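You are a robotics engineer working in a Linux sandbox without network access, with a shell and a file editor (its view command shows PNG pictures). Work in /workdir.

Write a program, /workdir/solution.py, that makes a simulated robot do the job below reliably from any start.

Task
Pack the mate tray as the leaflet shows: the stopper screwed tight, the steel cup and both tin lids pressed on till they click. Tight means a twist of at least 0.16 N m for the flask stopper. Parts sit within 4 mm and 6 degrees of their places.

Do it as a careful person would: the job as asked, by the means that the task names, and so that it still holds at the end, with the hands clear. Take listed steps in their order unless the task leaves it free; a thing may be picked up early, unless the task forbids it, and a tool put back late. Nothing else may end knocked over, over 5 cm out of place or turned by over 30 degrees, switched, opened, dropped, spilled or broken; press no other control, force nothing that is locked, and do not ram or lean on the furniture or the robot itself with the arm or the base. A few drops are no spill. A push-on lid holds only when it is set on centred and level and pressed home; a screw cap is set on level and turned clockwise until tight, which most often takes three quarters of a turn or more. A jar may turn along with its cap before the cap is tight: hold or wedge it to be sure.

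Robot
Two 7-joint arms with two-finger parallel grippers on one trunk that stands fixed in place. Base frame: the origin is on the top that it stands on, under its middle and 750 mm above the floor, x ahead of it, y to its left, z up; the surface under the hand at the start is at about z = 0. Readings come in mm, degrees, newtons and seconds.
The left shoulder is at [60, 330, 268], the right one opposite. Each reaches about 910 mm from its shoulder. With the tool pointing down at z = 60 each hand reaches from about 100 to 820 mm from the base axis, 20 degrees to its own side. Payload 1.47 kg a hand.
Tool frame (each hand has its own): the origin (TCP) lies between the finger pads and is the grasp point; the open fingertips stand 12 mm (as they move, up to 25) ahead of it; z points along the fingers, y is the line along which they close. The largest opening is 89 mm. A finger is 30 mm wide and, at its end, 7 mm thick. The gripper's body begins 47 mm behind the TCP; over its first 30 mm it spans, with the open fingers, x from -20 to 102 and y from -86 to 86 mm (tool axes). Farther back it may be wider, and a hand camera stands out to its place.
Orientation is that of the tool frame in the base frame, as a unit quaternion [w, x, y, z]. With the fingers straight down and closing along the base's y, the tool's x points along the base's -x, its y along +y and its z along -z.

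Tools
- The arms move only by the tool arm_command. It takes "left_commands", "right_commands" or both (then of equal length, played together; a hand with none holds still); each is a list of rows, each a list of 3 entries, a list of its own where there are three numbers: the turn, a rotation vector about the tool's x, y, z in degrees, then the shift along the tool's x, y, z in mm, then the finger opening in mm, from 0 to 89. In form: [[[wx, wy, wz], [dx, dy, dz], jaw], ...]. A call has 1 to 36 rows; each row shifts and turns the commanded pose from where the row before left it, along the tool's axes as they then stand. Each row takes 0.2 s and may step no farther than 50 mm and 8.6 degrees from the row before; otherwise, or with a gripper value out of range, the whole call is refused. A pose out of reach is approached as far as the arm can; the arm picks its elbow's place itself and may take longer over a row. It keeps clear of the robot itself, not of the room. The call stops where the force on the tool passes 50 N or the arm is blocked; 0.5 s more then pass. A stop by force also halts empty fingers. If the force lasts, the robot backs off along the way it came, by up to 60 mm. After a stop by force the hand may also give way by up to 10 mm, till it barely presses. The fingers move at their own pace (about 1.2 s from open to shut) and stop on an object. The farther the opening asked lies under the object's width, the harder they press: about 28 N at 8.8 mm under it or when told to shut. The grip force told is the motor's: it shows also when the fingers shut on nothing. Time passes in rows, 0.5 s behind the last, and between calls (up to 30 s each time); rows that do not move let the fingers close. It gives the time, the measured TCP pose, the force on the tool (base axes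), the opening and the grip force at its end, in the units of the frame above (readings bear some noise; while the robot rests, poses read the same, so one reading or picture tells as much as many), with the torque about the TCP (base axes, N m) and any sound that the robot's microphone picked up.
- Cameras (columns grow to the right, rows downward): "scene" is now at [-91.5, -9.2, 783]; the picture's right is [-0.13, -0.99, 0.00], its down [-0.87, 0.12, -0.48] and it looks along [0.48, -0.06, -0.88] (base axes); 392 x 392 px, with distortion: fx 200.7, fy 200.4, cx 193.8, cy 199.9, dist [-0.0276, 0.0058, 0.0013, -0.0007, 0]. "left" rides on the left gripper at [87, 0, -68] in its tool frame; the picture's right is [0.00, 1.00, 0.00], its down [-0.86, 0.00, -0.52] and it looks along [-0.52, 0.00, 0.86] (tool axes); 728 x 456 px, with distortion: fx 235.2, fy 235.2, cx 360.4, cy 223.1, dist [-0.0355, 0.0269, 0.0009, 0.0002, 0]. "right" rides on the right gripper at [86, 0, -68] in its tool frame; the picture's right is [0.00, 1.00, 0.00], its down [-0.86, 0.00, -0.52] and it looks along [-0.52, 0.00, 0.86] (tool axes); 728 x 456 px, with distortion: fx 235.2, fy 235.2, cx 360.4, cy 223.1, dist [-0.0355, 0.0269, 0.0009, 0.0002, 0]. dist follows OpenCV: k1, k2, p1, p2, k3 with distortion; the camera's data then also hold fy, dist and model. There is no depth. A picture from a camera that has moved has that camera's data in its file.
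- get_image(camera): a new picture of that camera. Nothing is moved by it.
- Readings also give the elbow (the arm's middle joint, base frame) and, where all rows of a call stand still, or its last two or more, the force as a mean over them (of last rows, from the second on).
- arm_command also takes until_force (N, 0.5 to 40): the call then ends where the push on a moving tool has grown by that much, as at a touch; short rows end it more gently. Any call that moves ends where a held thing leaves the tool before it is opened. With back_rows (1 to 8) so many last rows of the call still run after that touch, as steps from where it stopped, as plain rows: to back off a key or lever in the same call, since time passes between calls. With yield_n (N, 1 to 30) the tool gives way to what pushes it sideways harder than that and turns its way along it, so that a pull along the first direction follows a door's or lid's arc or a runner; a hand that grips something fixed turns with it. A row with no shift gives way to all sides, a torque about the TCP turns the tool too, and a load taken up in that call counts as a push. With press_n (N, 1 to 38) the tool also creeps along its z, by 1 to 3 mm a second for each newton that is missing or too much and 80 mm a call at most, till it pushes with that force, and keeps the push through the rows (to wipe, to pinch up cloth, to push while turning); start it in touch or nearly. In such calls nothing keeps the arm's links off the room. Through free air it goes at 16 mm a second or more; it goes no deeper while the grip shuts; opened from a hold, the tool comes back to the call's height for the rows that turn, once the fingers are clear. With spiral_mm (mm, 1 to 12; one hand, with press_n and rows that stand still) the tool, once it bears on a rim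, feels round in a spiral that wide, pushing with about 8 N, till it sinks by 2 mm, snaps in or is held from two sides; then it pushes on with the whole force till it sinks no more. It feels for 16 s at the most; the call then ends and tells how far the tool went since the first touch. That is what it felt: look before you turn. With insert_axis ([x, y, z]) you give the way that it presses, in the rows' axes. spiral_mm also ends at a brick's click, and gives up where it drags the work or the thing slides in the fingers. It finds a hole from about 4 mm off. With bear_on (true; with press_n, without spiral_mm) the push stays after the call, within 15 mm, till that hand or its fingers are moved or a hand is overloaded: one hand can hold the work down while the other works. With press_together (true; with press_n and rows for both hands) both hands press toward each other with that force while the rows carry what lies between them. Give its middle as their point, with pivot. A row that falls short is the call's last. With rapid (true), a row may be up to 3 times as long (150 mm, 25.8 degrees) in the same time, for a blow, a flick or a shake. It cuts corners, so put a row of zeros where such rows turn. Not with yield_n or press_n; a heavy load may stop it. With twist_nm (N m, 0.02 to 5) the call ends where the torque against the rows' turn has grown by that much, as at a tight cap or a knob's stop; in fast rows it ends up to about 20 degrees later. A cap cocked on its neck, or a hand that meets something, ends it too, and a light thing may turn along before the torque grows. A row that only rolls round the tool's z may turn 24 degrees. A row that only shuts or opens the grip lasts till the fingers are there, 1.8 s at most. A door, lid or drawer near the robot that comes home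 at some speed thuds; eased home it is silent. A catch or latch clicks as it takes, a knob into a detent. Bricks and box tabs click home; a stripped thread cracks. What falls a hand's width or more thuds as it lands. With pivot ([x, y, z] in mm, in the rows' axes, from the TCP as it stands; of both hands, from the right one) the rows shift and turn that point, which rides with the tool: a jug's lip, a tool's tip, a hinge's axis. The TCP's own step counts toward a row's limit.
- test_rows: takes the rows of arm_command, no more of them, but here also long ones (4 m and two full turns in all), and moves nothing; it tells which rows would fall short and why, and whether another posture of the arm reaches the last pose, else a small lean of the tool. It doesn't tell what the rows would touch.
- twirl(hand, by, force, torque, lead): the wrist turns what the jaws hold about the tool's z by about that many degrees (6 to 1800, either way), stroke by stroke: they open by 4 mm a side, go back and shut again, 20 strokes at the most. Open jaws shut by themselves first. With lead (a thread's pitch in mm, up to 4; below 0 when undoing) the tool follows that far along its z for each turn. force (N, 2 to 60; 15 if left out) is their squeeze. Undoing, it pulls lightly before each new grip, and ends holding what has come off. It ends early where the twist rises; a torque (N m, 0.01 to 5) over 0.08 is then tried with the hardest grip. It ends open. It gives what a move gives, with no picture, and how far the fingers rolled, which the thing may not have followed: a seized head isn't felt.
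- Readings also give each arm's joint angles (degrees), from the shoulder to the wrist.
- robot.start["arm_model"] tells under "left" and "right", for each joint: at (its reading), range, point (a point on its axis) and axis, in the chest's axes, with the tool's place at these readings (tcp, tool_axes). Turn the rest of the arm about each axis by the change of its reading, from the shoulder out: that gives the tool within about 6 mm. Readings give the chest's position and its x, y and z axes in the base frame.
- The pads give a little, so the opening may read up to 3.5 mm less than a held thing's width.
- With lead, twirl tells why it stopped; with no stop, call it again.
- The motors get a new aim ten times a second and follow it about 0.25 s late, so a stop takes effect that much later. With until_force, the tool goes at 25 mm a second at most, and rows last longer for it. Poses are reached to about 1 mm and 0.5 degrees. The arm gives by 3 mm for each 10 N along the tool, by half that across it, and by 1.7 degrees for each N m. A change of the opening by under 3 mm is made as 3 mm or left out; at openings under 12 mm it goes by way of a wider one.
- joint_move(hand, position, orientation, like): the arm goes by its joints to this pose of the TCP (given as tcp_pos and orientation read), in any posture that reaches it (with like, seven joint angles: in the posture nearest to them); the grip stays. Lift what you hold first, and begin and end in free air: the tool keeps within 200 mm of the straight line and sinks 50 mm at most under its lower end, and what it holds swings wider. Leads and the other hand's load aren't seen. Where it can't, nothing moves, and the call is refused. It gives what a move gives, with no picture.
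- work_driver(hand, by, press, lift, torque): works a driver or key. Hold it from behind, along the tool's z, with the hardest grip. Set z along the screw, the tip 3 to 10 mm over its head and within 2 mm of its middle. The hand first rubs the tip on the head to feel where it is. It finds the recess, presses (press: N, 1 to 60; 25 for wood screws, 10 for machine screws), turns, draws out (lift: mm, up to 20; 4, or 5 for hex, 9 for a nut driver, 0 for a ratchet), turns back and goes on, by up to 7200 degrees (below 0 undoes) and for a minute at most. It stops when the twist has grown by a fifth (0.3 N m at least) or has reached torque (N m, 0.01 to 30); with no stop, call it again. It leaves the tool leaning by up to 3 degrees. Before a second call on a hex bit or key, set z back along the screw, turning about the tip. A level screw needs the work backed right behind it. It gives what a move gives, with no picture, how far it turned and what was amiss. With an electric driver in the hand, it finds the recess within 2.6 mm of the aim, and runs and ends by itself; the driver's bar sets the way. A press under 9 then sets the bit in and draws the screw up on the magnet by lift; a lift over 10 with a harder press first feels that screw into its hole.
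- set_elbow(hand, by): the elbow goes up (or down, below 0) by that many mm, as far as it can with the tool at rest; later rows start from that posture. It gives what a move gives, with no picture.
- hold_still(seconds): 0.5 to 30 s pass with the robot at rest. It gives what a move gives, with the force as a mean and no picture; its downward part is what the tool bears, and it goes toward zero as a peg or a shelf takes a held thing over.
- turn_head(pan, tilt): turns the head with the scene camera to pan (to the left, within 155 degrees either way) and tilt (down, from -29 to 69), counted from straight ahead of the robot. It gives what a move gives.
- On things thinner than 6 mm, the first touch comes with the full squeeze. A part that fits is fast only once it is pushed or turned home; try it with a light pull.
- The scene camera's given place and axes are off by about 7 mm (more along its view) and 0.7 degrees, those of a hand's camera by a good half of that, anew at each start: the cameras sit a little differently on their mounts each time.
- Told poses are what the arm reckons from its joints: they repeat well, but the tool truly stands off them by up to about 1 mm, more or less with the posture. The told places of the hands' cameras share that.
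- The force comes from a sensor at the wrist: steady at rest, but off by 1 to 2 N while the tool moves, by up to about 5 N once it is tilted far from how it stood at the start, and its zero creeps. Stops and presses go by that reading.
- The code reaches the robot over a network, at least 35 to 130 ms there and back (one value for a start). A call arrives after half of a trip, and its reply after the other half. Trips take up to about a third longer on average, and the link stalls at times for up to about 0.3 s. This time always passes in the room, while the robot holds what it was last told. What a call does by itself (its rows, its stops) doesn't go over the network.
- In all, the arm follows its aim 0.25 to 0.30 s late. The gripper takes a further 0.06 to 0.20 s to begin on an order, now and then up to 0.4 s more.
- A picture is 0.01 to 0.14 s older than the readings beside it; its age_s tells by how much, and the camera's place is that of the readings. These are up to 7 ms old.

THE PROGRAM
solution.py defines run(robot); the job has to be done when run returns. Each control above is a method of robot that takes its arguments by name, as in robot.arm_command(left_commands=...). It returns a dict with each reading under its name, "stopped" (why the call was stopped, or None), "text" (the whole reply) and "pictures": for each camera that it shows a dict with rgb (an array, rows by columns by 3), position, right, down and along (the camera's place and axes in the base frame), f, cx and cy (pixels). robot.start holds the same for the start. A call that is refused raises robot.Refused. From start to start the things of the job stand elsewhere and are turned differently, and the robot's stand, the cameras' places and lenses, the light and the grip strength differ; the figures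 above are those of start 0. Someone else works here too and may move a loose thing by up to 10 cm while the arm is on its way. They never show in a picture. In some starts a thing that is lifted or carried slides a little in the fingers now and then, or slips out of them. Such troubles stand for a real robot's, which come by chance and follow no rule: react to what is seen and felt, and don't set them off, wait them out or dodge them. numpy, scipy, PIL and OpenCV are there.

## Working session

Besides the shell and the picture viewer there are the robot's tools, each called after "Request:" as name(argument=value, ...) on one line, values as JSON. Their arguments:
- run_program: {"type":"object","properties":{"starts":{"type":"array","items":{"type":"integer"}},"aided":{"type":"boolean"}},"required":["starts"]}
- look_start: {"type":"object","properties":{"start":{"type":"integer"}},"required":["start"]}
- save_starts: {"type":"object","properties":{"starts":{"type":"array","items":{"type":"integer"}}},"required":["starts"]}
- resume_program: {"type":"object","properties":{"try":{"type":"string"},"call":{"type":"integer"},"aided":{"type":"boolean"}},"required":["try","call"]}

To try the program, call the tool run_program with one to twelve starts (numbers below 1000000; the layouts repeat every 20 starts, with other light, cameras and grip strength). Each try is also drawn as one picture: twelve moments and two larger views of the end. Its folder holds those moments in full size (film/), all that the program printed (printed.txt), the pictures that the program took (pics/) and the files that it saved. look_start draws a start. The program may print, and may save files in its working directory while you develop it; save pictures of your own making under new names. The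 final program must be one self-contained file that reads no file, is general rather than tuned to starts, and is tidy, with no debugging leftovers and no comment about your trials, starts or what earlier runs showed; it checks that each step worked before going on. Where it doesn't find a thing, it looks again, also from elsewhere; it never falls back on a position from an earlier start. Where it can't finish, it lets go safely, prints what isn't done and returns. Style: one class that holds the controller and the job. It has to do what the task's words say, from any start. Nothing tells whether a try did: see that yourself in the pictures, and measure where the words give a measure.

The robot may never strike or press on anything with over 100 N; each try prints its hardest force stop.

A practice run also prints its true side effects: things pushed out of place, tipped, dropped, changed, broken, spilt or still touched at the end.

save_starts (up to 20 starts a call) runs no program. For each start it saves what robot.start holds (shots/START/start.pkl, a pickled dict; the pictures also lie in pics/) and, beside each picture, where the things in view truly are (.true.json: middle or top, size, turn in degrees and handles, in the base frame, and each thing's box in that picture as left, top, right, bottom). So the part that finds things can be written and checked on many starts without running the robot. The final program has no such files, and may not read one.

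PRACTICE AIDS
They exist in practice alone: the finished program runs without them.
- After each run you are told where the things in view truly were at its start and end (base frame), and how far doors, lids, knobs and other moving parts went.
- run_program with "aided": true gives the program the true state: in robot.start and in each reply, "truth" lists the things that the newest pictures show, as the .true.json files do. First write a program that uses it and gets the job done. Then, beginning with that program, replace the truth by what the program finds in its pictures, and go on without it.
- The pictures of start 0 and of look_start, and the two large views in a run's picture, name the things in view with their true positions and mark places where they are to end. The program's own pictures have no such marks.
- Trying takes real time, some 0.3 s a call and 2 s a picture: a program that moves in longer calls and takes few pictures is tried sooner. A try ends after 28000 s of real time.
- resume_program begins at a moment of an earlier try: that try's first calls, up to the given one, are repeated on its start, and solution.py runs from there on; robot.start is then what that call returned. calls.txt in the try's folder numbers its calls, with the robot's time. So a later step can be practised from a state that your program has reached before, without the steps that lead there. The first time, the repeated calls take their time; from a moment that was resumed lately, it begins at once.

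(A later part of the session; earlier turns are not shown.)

View /workdir/v/a.png

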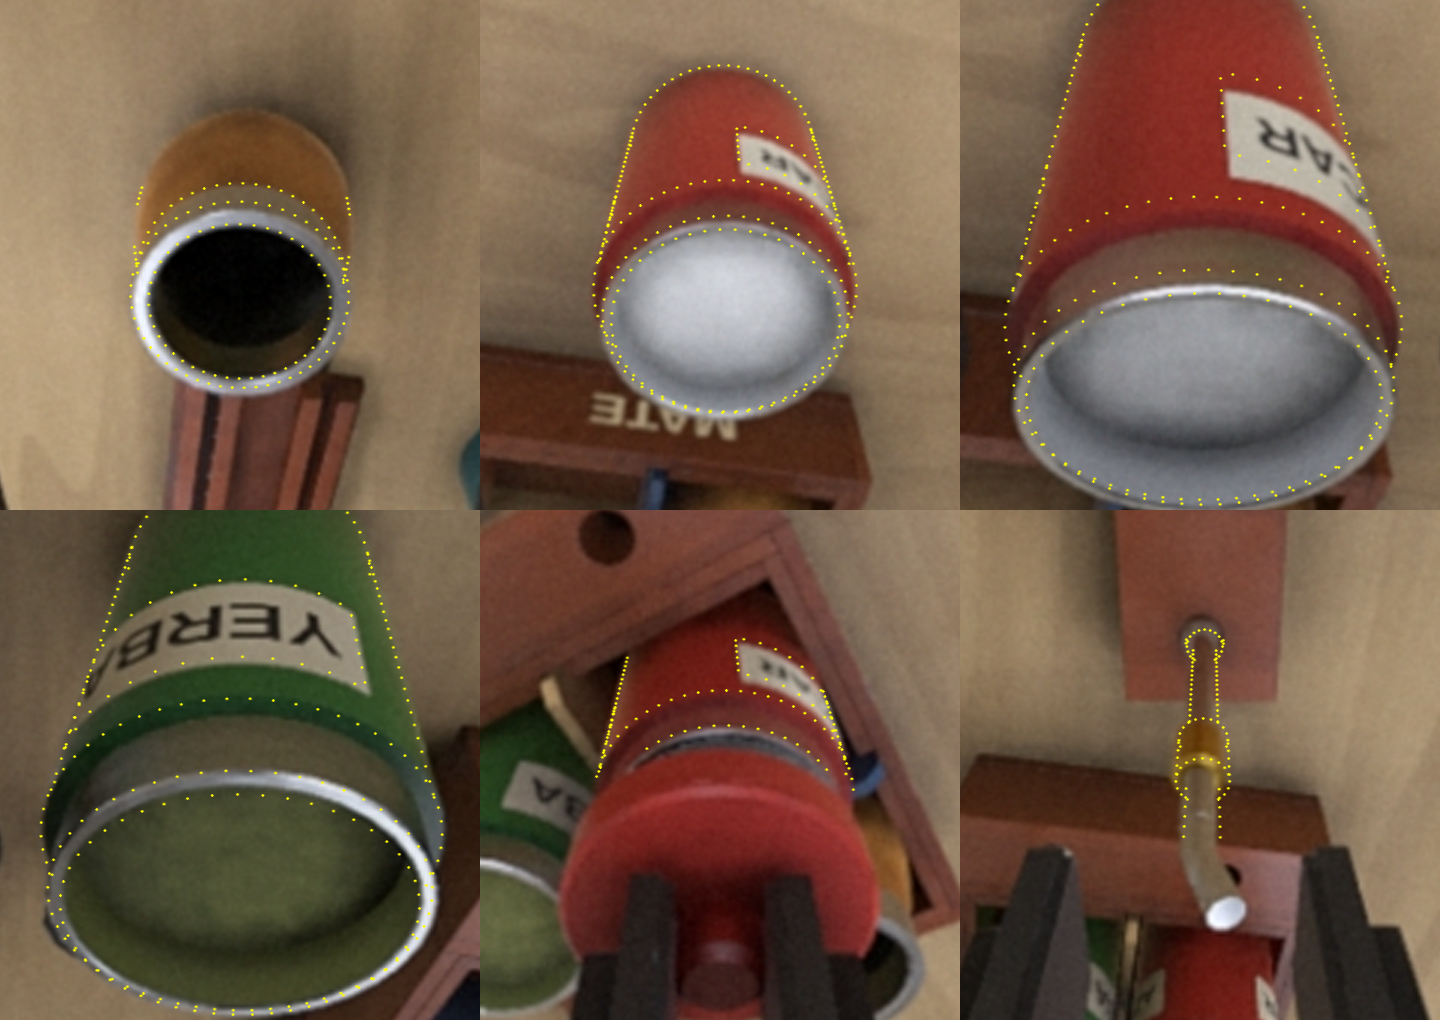

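```bash
cd /workdir && ls -la . src dev tools && wc -l src/* && cat src/1_geometry.py src/2_things.py
```

```text
.:
total 96
drwxr-xr-x 10 agent agent  4096 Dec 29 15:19 .
drwxr-xr-x 22 root  root   4096 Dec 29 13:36 ..
drwxr-xr-x  2 agent agent  4096 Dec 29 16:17 dev
drwxr-xr-x  2 agent agent  4096 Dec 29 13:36 pics
drwxr-xr-x 34 agent agent  4096 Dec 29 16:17 runs
drwxr-xr-x 22 agent agent  4096 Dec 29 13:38 shots
-rw-r--r--  1 agent agent 57171 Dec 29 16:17 solution.py
drwxr-xr-x  2 agent agent  4096 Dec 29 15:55 src
drwxr-xr-x  3 agent agent  4096 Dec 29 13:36 start0
drwxr-xr-x  3 agent agent  4096 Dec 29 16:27 tools
drwxr-xr-x  2 agent agent  4096 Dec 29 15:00 v

dev:
total 52
drwxr-xr-x  2 agent agent 4096 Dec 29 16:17 .
drwxr-xr-x 10 agent agent 4096 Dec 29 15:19 ..
-rw-r--r--  1 agent agent 3581 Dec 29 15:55 aided.py
-rw-r--r--  1 agent agent 2424 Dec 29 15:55 common.py
-rw-r--r--  1 agent agent 1154 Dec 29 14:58 fine.py
-rw-r--r--  1 agent agent 1090 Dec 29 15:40 give.py
-rw-r--r--  1 agent agent 1276 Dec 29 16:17 lidmap.py
-rw-r--r--  1 agent agent 1448 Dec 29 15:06 oracle.py
-rw-r--r--  1 agent agent 1135 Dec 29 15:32 screw1.py
-rw-r--r--  1 agent agent 1718 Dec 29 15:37 screw2.py
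-rw-r--r--  1 agent agent 1395 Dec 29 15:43 screw3.py
-rw-r--r--  1 agent agent 1086 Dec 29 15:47 screw4.py
-rw-r--r--  1 agent agent 1393 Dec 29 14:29 survey0.py

src:
total 76
drwxr-xr-x  2 agent agent  4096 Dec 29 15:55 .
drwxr-xr-x 10 agent agent  4096 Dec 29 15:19 ..
-rw-r--r--  1 agent agent  6223 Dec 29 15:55 1_geometry.py
-rw-r--r--  1 agent agent 10068 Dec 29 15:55 2_things.py
-rw-r--r--  1 agent agent  4169 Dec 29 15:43 3_arms.py
-rw-r--r--  1 agent agent  7553 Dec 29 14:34 4_seeing.py
-rw-r--r--  1 agent agent 18138 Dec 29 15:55 6_robot.py
-rw-r--r--  1 agent agent  9742 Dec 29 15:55 7_job.py

tools:
total 84
drwxr-xr-x  3 agent agent 4096 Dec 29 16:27 .
drwxr-xr-x 10 agent agent 4096 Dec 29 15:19 ..
drwxr-xr-x  2 agent agent 4096 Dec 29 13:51 __pycache__
-rw-r--r--  1 agent agent 2570 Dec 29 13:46 ba.py
-rw-r--r--  1 agent agent  896 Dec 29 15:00 base.py
-rw-r--r--  1 agent agent  274 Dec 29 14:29 build.py
-rw-r--r--  1 agent agent  740 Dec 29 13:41 cam.py
-rw-r--r--  1 agent agent 2384 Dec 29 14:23 colstat.py
-rw-r--r--  1 agent agent 1763 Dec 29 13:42 dev.py
-rw-r--r--  1 agent agent 2299 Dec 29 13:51 dev2.py
-rw-r--r--  1 agent agent 3106 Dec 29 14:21 dims.py
-rw-r--r--  1 agent agent 1838 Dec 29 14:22 dims2.py
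-rwxr-xr-x  1 agent agent  158 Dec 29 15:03 lg.sh
-rw-r--r--  1 agent agent  813 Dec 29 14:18 meas.py
-rw-r--r--  1 agent agent  576 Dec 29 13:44 mont.py
-rwxr-xr-x  1 agent agent  311 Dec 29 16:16 ms.sh
-rw-r--r--  1 agent agent  989 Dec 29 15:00 show.py
-rw-r--r--  1 agent agent 1794 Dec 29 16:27 t_edges.py
-rw-r--r--  1 agent agent  952 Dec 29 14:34 t_fit.py
-rw-r--r--  1 agent agent 1281 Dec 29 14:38 t_plan.py
-rw-r--r--  1 agent agent  187 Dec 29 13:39 truth.py
  162 src/1_geometry.py
  193 src/2_things.py
  101 src/3_arms.py
  139 src/4_seeing.py
  358 src/6_robot.py
  221 src/7_job.py
 1174 total
"""Packs the mate tray as its leaflet shows.

The parts are found by their colours and measured by fitting their edges in the
hand cameras' pictures. Lengths are in mm and angles in degrees; a pose is a
4 x 4 matrix, and a part's origin lies in the middle of its foot.
"""
from functools import lru_cache
from types import SimpleNamespace as Record

import cv2
import numpy as np
from scipy.optimize import least_squares
from scipy.spatial.transform import Rotation


# ---------------------------------------------------------------- geometry

def pose(x=0.0, y=0.0, z=0.0, rx=0.0, ry=0.0, rz=0.0):
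    """The pose with this shift and this rotation vector."""
    matrix = np.eye(4)
    matrix[:3, :3] = cv2.Rodrigues(np.radians([rx, ry, rz], dtype=float))[0]
    matrix[:3, 3] = x, y, z
    return matrix


def apply(matrix, points):
    return np.asarray(points, float) @ matrix[:3, :3].T + matrix[:3, 3]


def inverse(matrix):
    return np.linalg.inv(matrix)


def turn_of(matrix):
    return Rotation.from_matrix(matrix[:3, :3]).as_rotvec(degrees=True)


def yaw_of(matrix):
    return np.degrees(np.arctan2(matrix[1, 0], matrix[0, 0]))


def lean_of(matrix):
    return np.degrees(np.arccos(np.clip(matrix[2, 2], -1, 1)))


def wrap(angle, period=360.0):
    return (angle + period / 2) % period - period / 2


def gap_between(first, second):
    """The level distance between two poses."""
    return np.linalg.norm(first[:2, 3] - second[:2, 3])


def box(x0, x1, y0, y1, z0, z1):
    """A solid is: whether it is round, its middle, and its half sizes."""
    return [0, (x0 + x1) / 2, (y0 + y1) / 2, (z0 + z1) / 2,
            abs(x1 - x0) / 2, abs(y1 - y0) / 2, abs(z1 - z0) / 2]


def drum(radius, z0, z1):
    return [1, 0, 0, (z0 + z1) / 2, radius, radius, (z1 - z0) / 2]


def distance_to(solids, points):
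    """The signed distance from each point to the nearest of the solids."""
    offset = np.abs(points[:, None] - solids[:, 1:4])
    over = offset - solids[:, 4:7]
    is_round = solids[:, 0] > 0
    over[:, is_round, 0] = (np.hypot(offset[:, is_round, 0], offset[:, is_round, 1])
                            - solids[is_round, 4])
    over[:, is_round, 1] = -1e3
    outside = np.linalg.norm(np.maximum(over, 0), axis=2)
    return (outside + np.minimum(over.max(axis=2), 0)).min(axis=1)


def hidden_by(solids, eye, points, grow):
    """Which sight lines from the eye to the points pass through the solids."""
    start = eye - solids[:, 1:4]
    half = solids[:, 4:7] + grow
    ray = (points - eye + 1e-9)[:, None]
    first, second = (-half - start) / ray, (half - start) / ray
    enter, leave = np.minimum(first, second).max(2), np.maximum(first, second).min(2)
    square = (ray[..., :2] ** 2).sum(2)
    nearest = -(start[:, :2] * ray[..., :2]).sum(2) / square
    chord = nearest ** 2 - ((start[:, :2] ** 2).sum(1) - half[:, 0] ** 2) / square
    chord = np.where(solids[:, 0] > 0, np.sqrt(np.maximum(chord, 0)), np.inf)
    enter, leave = np.maximum(enter, nearest - chord), np.minimum(leave, nearest + chord)
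    return ((enter < leave) & (enter < 1) & (leave > 0)).any(1)


def skin_of(solids, pitch):
    """Points all over the solids' surfaces."""
    points = []
    for is_round, *numbers in solids:
        middle, half = np.array(numbers[:3]), np.array(numbers[3:])
        axes = [np.linspace(-1, 1, int(np.ceil(2 * h / pitch)) + 1) for h in half]
        unit = np.stack(np.meshgrid(*axes), -1).reshape(-1, 3)
        unit = unit[np.abs(unit).max(1) > 0.999]
        if is_round:
            radius = np.maximum(np.hypot(unit[:, 0], unit[:, 1]), 1e-9)
            unit[:, :2] *= (np.abs(unit[:, :2]).max(1) / radius)[:, None]
        points.append(middle + unit * half)
    return np.vstack(points)


def line(start, end, pitch=3.0):
    """An edge is a list of points, each with the edge's direction there."""
    start, end = np.array(start, float), np.array(end, float)
    length = np.linalg.norm(end - start)
    count = max(int(length / pitch), 1)
    points = start + np.outer((np.arange(count) + 0.5) / count, end - start)
    return np.c_[points, np.tile((end - start) / length, (count, 1))]


def loop(*corners):
    return np.vstack([line(a, b) for a, b in zip(corners, corners[1:] + corners[:1])])


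def frame(x0, x1, y0, y1, z):
    return loop((x0, y0, z), (x1, y0, z), (x1, y1, z), (x0, y1, z))


def ring(radius, z, x=0.0, y=0.0):
    angle = np.linspace(0, 2 * np.pi, max(int(2.2 * radius), 20), endpoint=False)
    cos, sin, zero = np.cos(angle), np.sin(angle), 0 * angle
    return np.c_[x + radius * cos, y + radius * sin, z + zero, -sin, cos, zero]


def patch(radius, z0, z1, first, last):
    """The outline of a label on a drum, between two angles."""
    rim = [(radius * np.cos(angle), radius * np.sin(angle)) for angle in np.radians(np.linspace(first, last, 14))]
    return loop(*[(x, y, z0) for x, y in rim], *[(x, y, z1) for x, y in reversed(rim)])


def flank_edges(flank, eye):
    """The two outlines of a cone's flank (r0, z0, r1, z1), as seen from the eye."""
    r0, z0, r1, z1 = flank
    lean = (r0 + (r1 - r0) / (z1 - z0) * (eye[2] - z0)) / max(np.hypot(eye[0], eye[1]), 1e-6)
    if abs(lean) > 0.97:
        return []
    angles = np.arctan2(eye[1], eye[0]) + np.arccos(lean) * np.array([-1, 1])
    return [line((r0 * np.cos(a), r0 * np.sin(a), z0), (r1 * np.cos(a), r1 * np.sin(a), z1))
            for a in angles]


def project(lens, camera, points):
    """The pixels at which a camera at this pose shows the points."""
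    local = (points - camera[:3, 3]) @ camera[:3, :3]
    depth = np.maximum(local[..., 2], 1e-3)
    x, y = np.clip(local[..., 0] / depth, -9, 9), np.clip(local[..., 1] / depth, -9, 9)
    fx, fy, cx, cy, k1, k2, p1, p2, k3 = lens
    square = x * x + y * y
    gain = 1 + square * (k1 + square * (k2 + square * k3))
    return np.stack([fx * (x * gain + 2 * p1 * x * y + p2 * (square + 2 * x * x)) + cx,
                     fy * (y * gain + p1 * (square + 2 * y * y) + 2 * p2 * x * y) + cy], -1)


def sample(image, pixels):
    """The image's values at a two-dimensional array of pixels; zero outside of it."""
    return cv2.remap(image, np.clip(pixels, -9, 9999).astype(np.float32), None, cv2.INTER_LINEAR)


# ---------------------------------------------------------------- the things

def shape(solids, edges=(), flanks=(), spots=(), repeat=0, pitch=12.0, **more):
    """A thing's model.

    solids: what it takes up; edges, flanks: what a picture shows of it;
    spots: (colour, points on its surface); repeat: the turn after which it
    looks the same, 0 for a round thing.
    """
    solids = np.array(solids, float)
    return Record(solids=solids, skin=skin_of(solids, pitch), edges=list(edges), flanks=flanks,
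                  spots=[(colour, np.vstack(points)[:, :3]) for colour, *points in spots],
                  low=(solids[:, 1:4] - solids[:, 4:]).min(0), high=(solids[:, 1:4] + solids[:, 4:]).max(0),
                  repeat=repeat, **more)


def dots(radius, z, count=8, x=0.0):
    angle = np.linspace(0, 2 * np.pi, count, endpoint=False)
    return np.c_[x + radius * np.cos(angle), radius * np.sin(angle), z + 0 * angle]


def grid(xs, ys, z):
    return np.array([(x, y, z) for x in xs for y in ys], float)


def tray_shape():
    return shape(
        [box(-88, 88, -72, 72, 0, 8), box(-88, -78, -72, 72, 0, 44), box(46, 88, -72, 72, 0, 44),
         box(-88, 88, -72, -62, 0, 44), box(-88, 88, 62, 72, 0, 44)],
        [frame(-87.9, 87.9, -71.9, 71.9, 44), frame(-78, 46, -62, 62, 44),
         ring(6.7, 44, 73, 32), ring(6.7, 44, 73, -32)],
        spots=[("cherry", grid((-83, 83), (-67, -45, -15, 15, 45, 67), 44)),
               ("cherry", grid((-60, -35, 5, 30, 60), (-67, 67), 44))], repeat=360)


def divider_shape(colour, grip_x):
    faces = [loop((-66, y, 2), (-66, y, 41), (-61, y, 46), (61, y, 46), (66, y, 41), (66, y, 2),
                  (64, y, 0), (-64, y, 0)) for y in (-2, 2)]
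    ends = [line((x, -2, z), (x, 2, z), 1.0) for x, z in ((-66, 41), (66, 41), (-66, 2), (66, 2))]
    along = (-56, -40, -24, -10, 10, 24, 40, 56)
    return shape([box(-66, 66, -2, 2, 0, 41), box(-61, 61, -2, 2, 0, 46)], faces + ends,
                 spots=[(colour, grid(along, (0,), 46), grid(along, (-2, 2), 34))], repeat=180,
                 width=4, grip=(grip_x, 53), jaw=22)


def tin_shape(colour, filling):
    return shape([drum(28.5, 0, 78), drum(25.5, 78, 87)],
                 [ring(25.5, 86.7), ring(23.5, 88.4), ring(28.7, 77.8), ring(28.5, 1),
                  patch(28.6, 48.5, 69, 37, 143), patch(28.6, 48.5, 69, -143, -37)],
                 [(28.5, 2, 28.5, 77)],
                 [(colour, dots(28.5, 12), dots(28.5, 34)), (filling, dots(10, 87, 6))],
                 repeat=180, width=57, grip=(0, 80), jaw=80)


def lid_shape(colour):
    return shape([drum(28.4, 0, 12), drum(8, 12, 26)],
                 [ring(28.4, 11.6), ring(8, 25.2), ring(28.5, 0.6)],
                 spots=[(colour, dots(24, 12, 12), dots(4, 27, 3))],
                 width=16, grip=(0, 40), jaw=40)


def leaflet_shape():
    across = (-195, -100, 0, 100, 195)
    return shape([box(-210, 210, -96 + 0.577 * z, 96, 0, z + 22) for z in range(0, 265, 22)],
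                 spots=[("paper", grid(across, (-93,), 6)),
                        ("paper", grid((-203, 203), (-70,), 45), grid((-203, 203), (-38,), 100),
                         grid((-203, 203), (-3,), 160))], repeat=360)


def parked_arm_shape(side):
    return shape([box(-50, 50, 0, 110 * side, 215, 430), box(-65, 60, -50, 50, 300, 650),
                  box(-40, 110, -100, 100, 490, 650), box(100, 560, -90, 90, 320, 700)], repeat=360, pitch=30)


SHAPES = {
    "tray": tray_shape(),
    "pale divider": divider_shape("pale", 0),
    "blue divider": divider_shape("blue", -23),
    "gourd": shape([drum(22, 0, 10), drum(26, 10, 54), drum(29, 22, 42), drum(24, 54, 75)],
                   [ring(24.2, 73.2), ring(20, 75), ring(24.1, 63)],
                   [(24.5, 10, 28.5, 26), (28.8, 28, 28.3, 42), (28, 44, 24.5, 61)],
                   [("orange", dots(29, 32), dots(26.5, 52)), ("black", dots(13, 76))],
                   width=48, grip=(0, 81), jaw=76),
    "sugar tin": tin_shape("red", "sugar"),
    "yerba tin": tin_shape("green", "leaf"),
    "sugar lid": lid_shape("red"),
    "yerba lid": lid_shape("green"),
    "flask": shape([drum(29, 0, 129), drum(24, 129, 152)],
                   [ring(24.1, 151.6), ring(15.4, 150.2), ring(29.1, 128), ring(29.1, 1.7)],
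                   [(29, 3, 29, 127)],
                   [("teal", dots(29, 20), dots(29, 60), dots(29, 105))],
                   width=58, grip=(0, 132), jaw=82),
    "stopper": shape([drum(14.3, 0, 12), drum(18.6, 12, 27.5)],
                     [ring(18.6, 26.6), ring(8.1, 28.4), ring(14.3, 0.5), ring(18.6, 12.5)],
                     spots=[("black", dots(14, 28)), ("red", dots(3.5, 28, 4))],
                     width=38, grip=(0, 38), jaw=62),
    "cup": shape([drum(27.2, 0, 34)], [ring(26.4, 35)], [(27.3, 1, 27.3, 33)],
                 [("steel", dots(22, 35, 12), dots(9, 35, 4))], width=55, grip=(0, 36), jaw=80),
    "brush": shape([drum(6, 0, 41), drum(1.5, 41, 72), drum(6.2, 72, 128)],
                   [ring(5.8, 127), ring(6, 73), ring(5.7, 40), ring(5.5, 2)],
                   [(6.2, 73, 6.2, 126), (5.8, 2, 5.8, 40)],
                   [("yellow", dots(6.2, 84, 6), dots(6.2, 102, 6), dots(6.2, 120, 6))],
                   width=13, grip=(0, 112), jaw=36),
    "straw": shape([drum(5.8, 0, 41), drum(3.5, 41, 140), drum(6, 98, 117), box(-4, 4, -8, 3, 140, 159)],
                   [ring(5.8, 116.5), ring(5.8, 98.5), ring(5.5, 40), ring(5.5, 1)],
                   [(5.8, 99, 5.8, 116), (3.5, 42, 3.5, 97), (3.5, 118, 3.5, 138), (5.8, 1, 5.8, 40)],
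                   [("brass", dots(6, 102, 6), dots(6, 112, 6))], repeat=360, width=12, grip=(0, 120), jaw=36),
    "block": shape([box(-50, 50, -25, 25, 0, 40)], [frame(-50, 50, -25, 25, 40)],
                   spots=[("cherry", grid((-45, -10, 10, 45), (-20, 20), 40), grid((0,), (0,), 40)),
                          ("yellow", dots(1, 84, 1, 27), dots(1, 102, 1, 27), dots(1, 120, 1, 27))],
                   repeat=360),
    "stand": shape([box(-55, 55, -34, 34, 0, 6)]
                   + [box(-55, 55, y - 3, y + 3, 0, 17) for y in (-25.5, -14.5, 14.5, 25.5)],
                   spots=[("cherry", grid((-45, -22, 0, 22, 45), (-14, 0, 14), 17))], repeat=360),
    "leaflet": leaflet_shape(),
    "carton": shape([box(-65, 65, -30, 30, 0, 105)], [frame(-65, 65, -30, 30, 105)],
                    spots=[("carton", grid((-58, -20, 20, 58), (-23, 23), 105),
                            grid((-58, 0, 58), (-30, 30), 20))], repeat=180),
    "mast": shape([drum(52, 0, 60), box(-70, 25, -25, 25, 0, 130), box(-110, 5, -20, 20, 0, 600)],
                  repeat=360),
    "left base": shape([drum(64, 0, 12), drum(50, 0, 330), box(-85, 0, -22, 22, 0, 60)], repeat=360),
    "left arm": parked_arm_shape(-1),
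    "right arm": parked_arm_shape(1),
    "wall": shape([box(-900, 900, 0, 20, 0, 600)], repeat=360, pitch=300),
}
SHAPES["right base"] = SHAPES["left base"]

# The leaflet's steps: each part, what takes it, its place there, and how deep it goes in.
STEPS = {
    "pale divider": ("tray", pose(-16, 0, 8), 36),
    "blue divider": ("tray", pose(-16, 0, 8, rz=90), 46),
    "gourd": ("tray", pose(-48, -32, 8), 46),
    "sugar tin": ("tray", pose(16, -32, 8), 46),
    "yerba tin": ("tray", pose(16, 32, 8), 46),
    "sugar lid": ("sugar tin", pose(z=78), 10),
    "yerba lid": ("yerba tin", pose(z=78), 10),
    "flask": ("tray", pose(-48, 32, 8), 46),
    "stopper": ("flask", pose(z=140), 12),
    "cup": ("flask", pose(z=137), 32),
    "brush": ("tray", pose(73, 32, 8), 36),
    "straw": ("tray", pose(73, -32, 8), 36),
}

# The parts that can't stand alone, and their places in their holders.
HOLDERS = {
    "pale divider": ("stand", pose(0, -20, 6), 11),
    "blue divider": ("stand", pose(0, 20, 6), 11),
    "brush": ("block", pose(27, 0, 6), 34),
    "straw": ("block", pose(-27, 0, 6), 34),
}


def finger_reach(opening):
    """How far the fingertips stand ahead of the TCP."""
    return np.interp(opening, (0, 16, 38, 57, 70, 80, 89), (25, 25.3, 24, 21.5, 18.5, 15.3, 12))


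@lru_cache(maxsize=None)
def gripper_shape(opening):
    """Fingers, links, body and camera in the tool's frame; the camera comes last."""
    tip, half = finger_reach(opening), opening / 2
    elbow_y, elbow_z = np.interp(opening, (0, 57, 89), (52, 77, 87)), np.interp(opening, (0, 57, 89), (-36, -52, -68))
    solids = []
    for side in (-1, 1):
        solids += [box(-15.5, 15.5, side * half, side * (half + 7), tip - 42, tip),
                   box(-9, 9, side * half, side * (half + 14), tip - 42, tip - 8),
                   box(-15, 15, side * half, side * (half + 19), tip - 58, tip - 38),
                   box(-8, 8, side * half, side * (half + elbow_y + 19) / 2, tip - 60, (tip - 38 + elbow_z) / 2 + 3),
                   box(-8, 8, side * half, side * elbow_y, elbow_z - 20, elbow_z + 6)]
    return shape(solids + [box(-22, 22, -54, 54, -80, -47), box(-38, 38, -54, 54, -200, -80),
                           box(-60, -30, -22, 22, -122, -76), box(30, 104, -23, 23, -125, -60)], repeat=360)


def room_around(model, place, things, most=30.0):
    """The least distance from a shape to the things; below zero where they overlap."""
    skin = apply(place, model.skin)
    for name, thing in things.items():
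        other, local = SHAPES[name], apply(inverse(thing), skin)
        if np.maximum(local.min(0) - other.high, other.low - local.max(0)).max() < most:
            most = min(most, distance_to(other.solids, local).min(),
                       distance_to(model.solids, apply(inverse(place) @ thing, other.skin)).min())
    return most


def grips_of(name, tilt):
    """The tool's poses for holding a part from above, in the part's frame."""
    model = SHAPES[name]
    tip, (x, z) = finger_reach(model.width), model.grip
    return [pose(x * side, 0, z - tip + abs(tilt) / 10, rz=yaw) @ pose(ry=tilt) @ DOWN
            @ pose(np.clip(tilt / 3, -9, 9), 0, -tip)
            for yaw in range(0, 360, 180 if "divider" in name else 15) for side in ((1, -1) if x else (1,))]
```

```bash
cd /workdir && cat src/3_arms.py src/4_seeing.py
```

```text
# ---------------------------------------------------------------- the arms

DOWN = pose(ry=180)
OTHER = {"left": "right", "right": "left"}


def pose_from(position, axes):
    matrix = pose(*position)
    left, _, right = np.linalg.svd(np.transpose(axes))
    matrix[:3, :3] = left @ right
    return matrix


def arm_of(start, hand):
    model = start["arm_model"][hand]
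    chest = pose_from(start["chest position"], start["chest axes"])
    axes = np.array(model["axis"])
    return Record(chest=chest, tool=pose_from(model["tcp"], model["tool_axes"]),
                  points=np.array(model["point"]), axes=axes / np.linalg.norm(axes, axis=1)[:, None],
                  at=np.array(model["at"]), base=apply(chest, model["point"][0]) * (1, 1, 0),
                  side=1 if hand == "right" else -1)


def posture(arm, angles):
    """The tool's pose, and the joints' points and axes, at these joint angles."""
    carried, points, axes = arm.chest, [], []
    for point, axis, change in zip(arm.points, arm.axes, angles - arm.at):
        points.append(apply(carried, point))
        axes.append(carried[:3, :3] @ axis)
        turn = pose(0, 0, 0, *(axis * change))
        turn[:3, 3] = point - turn[:3, :3] @ point
        carried = carried @ turn
    return carried @ arm.tool, np.array(points), np.array(axes)


def bearing_of(arm, target):
    """The direction from the arm's base to a pose."""
    x, y, _ = target[:3, 3] - arm.base
    return np.degrees(np.arctan2(y, x))


def around(arm, bearing, radius, height, turn=180.0):
    """A downward tool pose around the arm's base; a turn of 180 has the camera outward."""
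    return pose(*arm.base, rz=bearing) @ pose(radius, 0, height, rz=turn) @ DOWN


def angles_for(arm, target):
    """The joint angles that reach a pose with the elbow up, or None."""
    bearing, free = bearing_of(arm, target), [0, 1, 3, 4, 5, 6]
    yaw = np.degrees(np.arctan2(-target[0, 1], target[1, 1]))
    angles = np.array([arm.side * bearing, 0, 0, 110, 0, 70, arm.side * (bearing - yaw) - 165])
    for _ in range(25):
        tool, points, axes = posture(arm, angles)
        error = np.r_[target[:3, 3] - tool[:3, 3], 200 * np.radians(turn_of(target @ inverse(tool)))]
        if np.linalg.norm(error) < 0.2:
            angles[6] = wrap(angles[6])
            low, high = (-165, -105, -1, 42, -100, -80, -168), (165, 105, 1, 178, 100, 168, 168)
            return angles if np.all((angles > low) & (angles < high)) else None
        slope = np.vstack([np.cross(axes, tool[:3, 3] - points).T, 200 * axes.T])[:, free]
        step = np.degrees(np.linalg.solve(slope.T @ slope + 20 * np.eye(6), slope.T @ error))
        angles[free] += step * min(1, 25 / np.abs(step).max())
    return None


def links_of(arm, angles):
    """Points along the middle of the upper arm, the forearm and the wrist."""
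    points = posture(arm, angles)[1]
    return np.vstack([np.linspace(points[a], points[b], 6) for a, b in ((1, 3), (3, 4), (4, 6))])


def rows_between(start, goal, jaw, step, turn_step=8.0):
    """The rows that carry the tool straight from one pose to another."""
    turn, shift = turn_of(inverse(start) @ goal), goal[:3, 3] - start[:3, 3]
    count = int(np.ceil(max(np.linalg.norm(shift) / step, np.linalg.norm(turn) / turn_step, 1)))
    return [[(turn / count).tolist(),
             ((start @ pose(0, 0, 0, *(turn * index / count)))[:3, :3].T @ shift / count).tolist(), jaw]
            for index in range(count)]


def raised(matrix, by):
    return pose(z=by) @ matrix


def at_height(matrix, height):
    return raised(matrix, height - matrix[2, 3])


def upright(matrix, pivot):
    """The pose, tipped about the pivot till its z points up."""
    axis = np.cross(matrix[:3, 2], (0, 0, 1))
    turn = axis / max(np.linalg.norm(axis), 1e-9) * lean_of(matrix)
    return pose(*pivot, *turn) @ pose(*-pivot) @ matrix


def give_of(arm, angles):
    """How far the tool is pushed from its aim by each newton from below."""
    tool, points, axes = posture(arm, angles)
    levers = np.cross(axes, tool[:3, 3] - points)[:4]
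    return levers.T @ (levers[:, 2] * (0.9e-6, 1.1e-6, 1.0e-6, 1.5e-6)) + (0, 0, 0.25)


# ---------------------------------------------------------------- measuring by edges

def view_of(picture, hand, screens):
    """A picture with its camera; screens are the (shape, pose) of the robot's parts in front of it."""
    told = pose_from(picture["position"], [picture["right"], picture["down"], picture["along"]])
    image = cv2.GaussianBlur(picture["rgb"].astype(np.float32), (0, 0), 0.7)
    across, down = (cv2.Sobel(image, -1, *order) / 8 for order in ((1, 0), (0, 1)))
    slopes = np.dstack([(across * across).sum(2), (across * down).sum(2), (down * down).sum(2)])
    return Record(hand=hand, told=told, camera=told, image=image, slopes=slopes, screens=screens,
                  lens=(picture["f"], picture["fy"], picture["cx"], picture["cy"], *picture["dist"]))


def in_picture(view, pixels):
    height, width = view.image.shape[:2]
    return ((pixels > 5) & (pixels < (width - 6, 0.88 * height))).all(-1)


def in_sight(view, points, places, own=None):
    """Which points the picture shows, with neither the robot nor a thing in front of them."""
    eye = view.camera[:3, 3]
    seen = in_picture(view, project(view.lens, view.camera, points))
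    screens = [(solids, place, 2.0) for solids, place in view.screens]
    screens += [(SHAPES[name].solids, place, -0.8 if name == own else 1.5) for name, place in places.items()]
    for solids, place, grow in screens:
        if seen.any():
            back = inverse(place)
            seen[seen] = ~hidden_by(solids, apply(back, eye), apply(back, points[seen]), grow)
    return seen


def edges_seen(view, name, places):
    """A thing's edges that a picture shows, in the base frame."""
    model, place = SHAPES[name], places[name]
    eye = apply(inverse(place), view.camera[:3, 3])
    edges = np.vstack(model.edges + [edge for flank in model.flanks for edge in flank_edges(flank, eye)])
    edges = np.c_[apply(place, edges[:, :3]), edges[:, 3:] @ place[:3, :3].T]
    return edges[in_sight(view, edges[:, :3], places, name)]


def trace(view, points, directions):
    """The pixels of edge points, and the edge's direction in the picture."""
    pixels = project(view.lens, view.camera, points)
    along = project(view.lens, view.camera, points + 0.5 * directions) - pixels
    return pixels, along / (np.linalg.norm(along, axis=-1, keepdims=True) + 1e-9)


def best_shift(views, name, places, pivot, spans, pitches):
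    """The pose near the given one at which a thing's edges best cover those in the pictures."""
    steps = [np.arange(-(span // pitch), span // pitch + 1) * pitch for span, pitch in zip(spans, pitches)]
    shifts = np.stack(np.meshgrid(*steps), -1).reshape(-1, 6)
    moves = pivot @ np.array([pose(*shift) for shift in shifts]) @ inverse(pivot)
    scores = -1e-3 * np.linalg.norm(shifts, axis=1)
    for view in views:
        edges = edges_seen(view, name, places)
        if len(edges):
            edges = edges[::len(edges) // 150 + 1]
            turns = moves[:, :3, :3].transpose(0, 2, 1)
            pixels, along = trace(view, edges[:, :3] @ turns + moves[:, None, :3, 3], edges[:, 3:] @ turns)
            xx, xy, yy = np.moveaxis(sample(view.slopes, pixels), -1, 0)
            u, v = np.moveaxis(along, -1, 0)
            lengthwise = np.maximum(xx * u * u + 2 * xy * u * v + yy * v * v, 0)
            crosswise = np.sqrt(np.maximum(xx + yy - lengthwise, 0))
            scores += np.maximum((crosswise - 2 * np.sqrt(lengthwise)) / (crosswise + 10), 0).sum(1)
    return moves[scores.argmax()] @ places[name]


def match_edges(view, edges, reach):
    """Where the picture has the edges: each point's offset in pixels, whether
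    there is an edge, and how the offset changes as the point moves."""
    pixels, along = trace(view, edges[:, :3], edges[:, 3:])
    normal = along[:, ::-1] * (-1, 1)
    steps = np.arange(-reach - 0.5, reach + 0.51, 0.25)
    probes = pixels[:, None] + steps[:, None] * normal[:, None]
    strip = sum(sample(view.image, probes + side * along[:, None]) for side in (-1, 0, 1)) / 3
    contrast = np.linalg.norm(strip[:, 4:] - strip[:, :-4], axis=2)
    peak, top = contrast.argmax(1), contrast.max(1)
    near = np.abs(np.arange(contrast.shape[1]) - peak[:, None]) <= np.minimum(
        np.minimum(peak, contrast.shape[1] - 1 - peak), 4)[:, None]
    weights = np.maximum(contrast - 0.8 * top[:, None], 0) * near + 1e-9
    offsets = weights @ steps[2:-2] / weights.sum(1)
    found = (peak > 0) & (peak < contrast.shape[1] - 1) & (top > 5)
    gains = np.stack([((project(view.lens, view.camera, edges[:, :3] + 0.1 * axis) - pixels) * normal).sum(1)
                      for axis in np.eye(3)], 1) / 0.1
    return offsets, found, gains


def leverage(pivot, points, gains):
    """How the offsets change with a shift and a turn about the pivot's axes."""
    local = gains @ pivot[:3, :3]
    return np.c_[local, np.radians(np.cross(apply(inverse(pivot), points), local))]


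def fit_edges(views, places, loose, reaches=(2.5, 2, 1.5, 1.5), mounts=None):
    """Moves things in `places` till their edges lie on those in the pictures.

    loose gives for each of them a pivot and how far it may be off about the pivot's
    axes. With mounts, the cameras' seats on the hands are fitted too. Returns for each
    thing how many edge points are in sight and what share of them the pictures confirm.
    """
    keys = list(loose) + list(mounts or ())
    leeway = np.concatenate([loose[key][1] if key in loose else MOUNT_LEEWAY for key in keys]) + 1e-4
    columns = {key: slice(6 * index, 6 * index + 6) for index, key in enumerate(keys)}
    total = np.zeros(len(leeway))
    for reach in reaches:
        slopes, offsets, weights = [np.zeros((0, len(total)))], [np.zeros(0)], [np.zeros(0)]
        counts = {name: np.zeros(2) for name in loose}
        for view in views:
            for name, (pivot, _) in loose.items():
                edges = edges_seen(view, name, places)
                if len(edges) < 6:
                    continue
                offset, found, gains = match_edges(view, edges, reach)
                counts[name] += len(edges), (found & (np.abs(offset) < 0.8)).sum()
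                slope = np.zeros((len(edges), len(total)))
                slope[:, columns[name]] = leverage(pivot, edges[:, :3], gains)
                if view.hand in columns:
                    slope[:, columns[view.hand]] = -leverage(view.camera, edges[:, :3], gains)
                slopes.append(slope[found])
                offsets.append(offset[found])
                weights.append(np.full(found.sum(), 8 * min(1, 60 / len(edges))))
        slopes, offsets, weights = np.vstack(slopes), np.concatenate(offsets), np.concatenate(weights)
        step = np.zeros(len(total))
        for scale in (reach, reach / 2, reach / 4, reach / 4):
            weighted = slopes.T * (weights / (1 + ((offsets - slopes @ step) / scale) ** 2))
            step = np.linalg.solve(weighted @ slopes + np.diag(leeway ** -2.0),
                                   weighted @ offsets - total / leeway ** 2)
        total += step
        for name, (pivot, _) in loose.items():
            places[name] = pivot @ pose(*step[columns[name]]) @ inverse(pivot) @ places[name]
        for hand in mounts or ():
            mounts[hand] = mounts[hand] @ pose(*step[columns[hand]])
            for view in views:
                view.camera = view.told @ mounts[view.hand]
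    return {name: (seen, confirmed / max(seen, 1)) for name, (seen, confirmed) in counts.items()}


MOUNT_LEEWAY = (2.0, 2.0, 5.0, 0.6, 0.6, 0.6)
```

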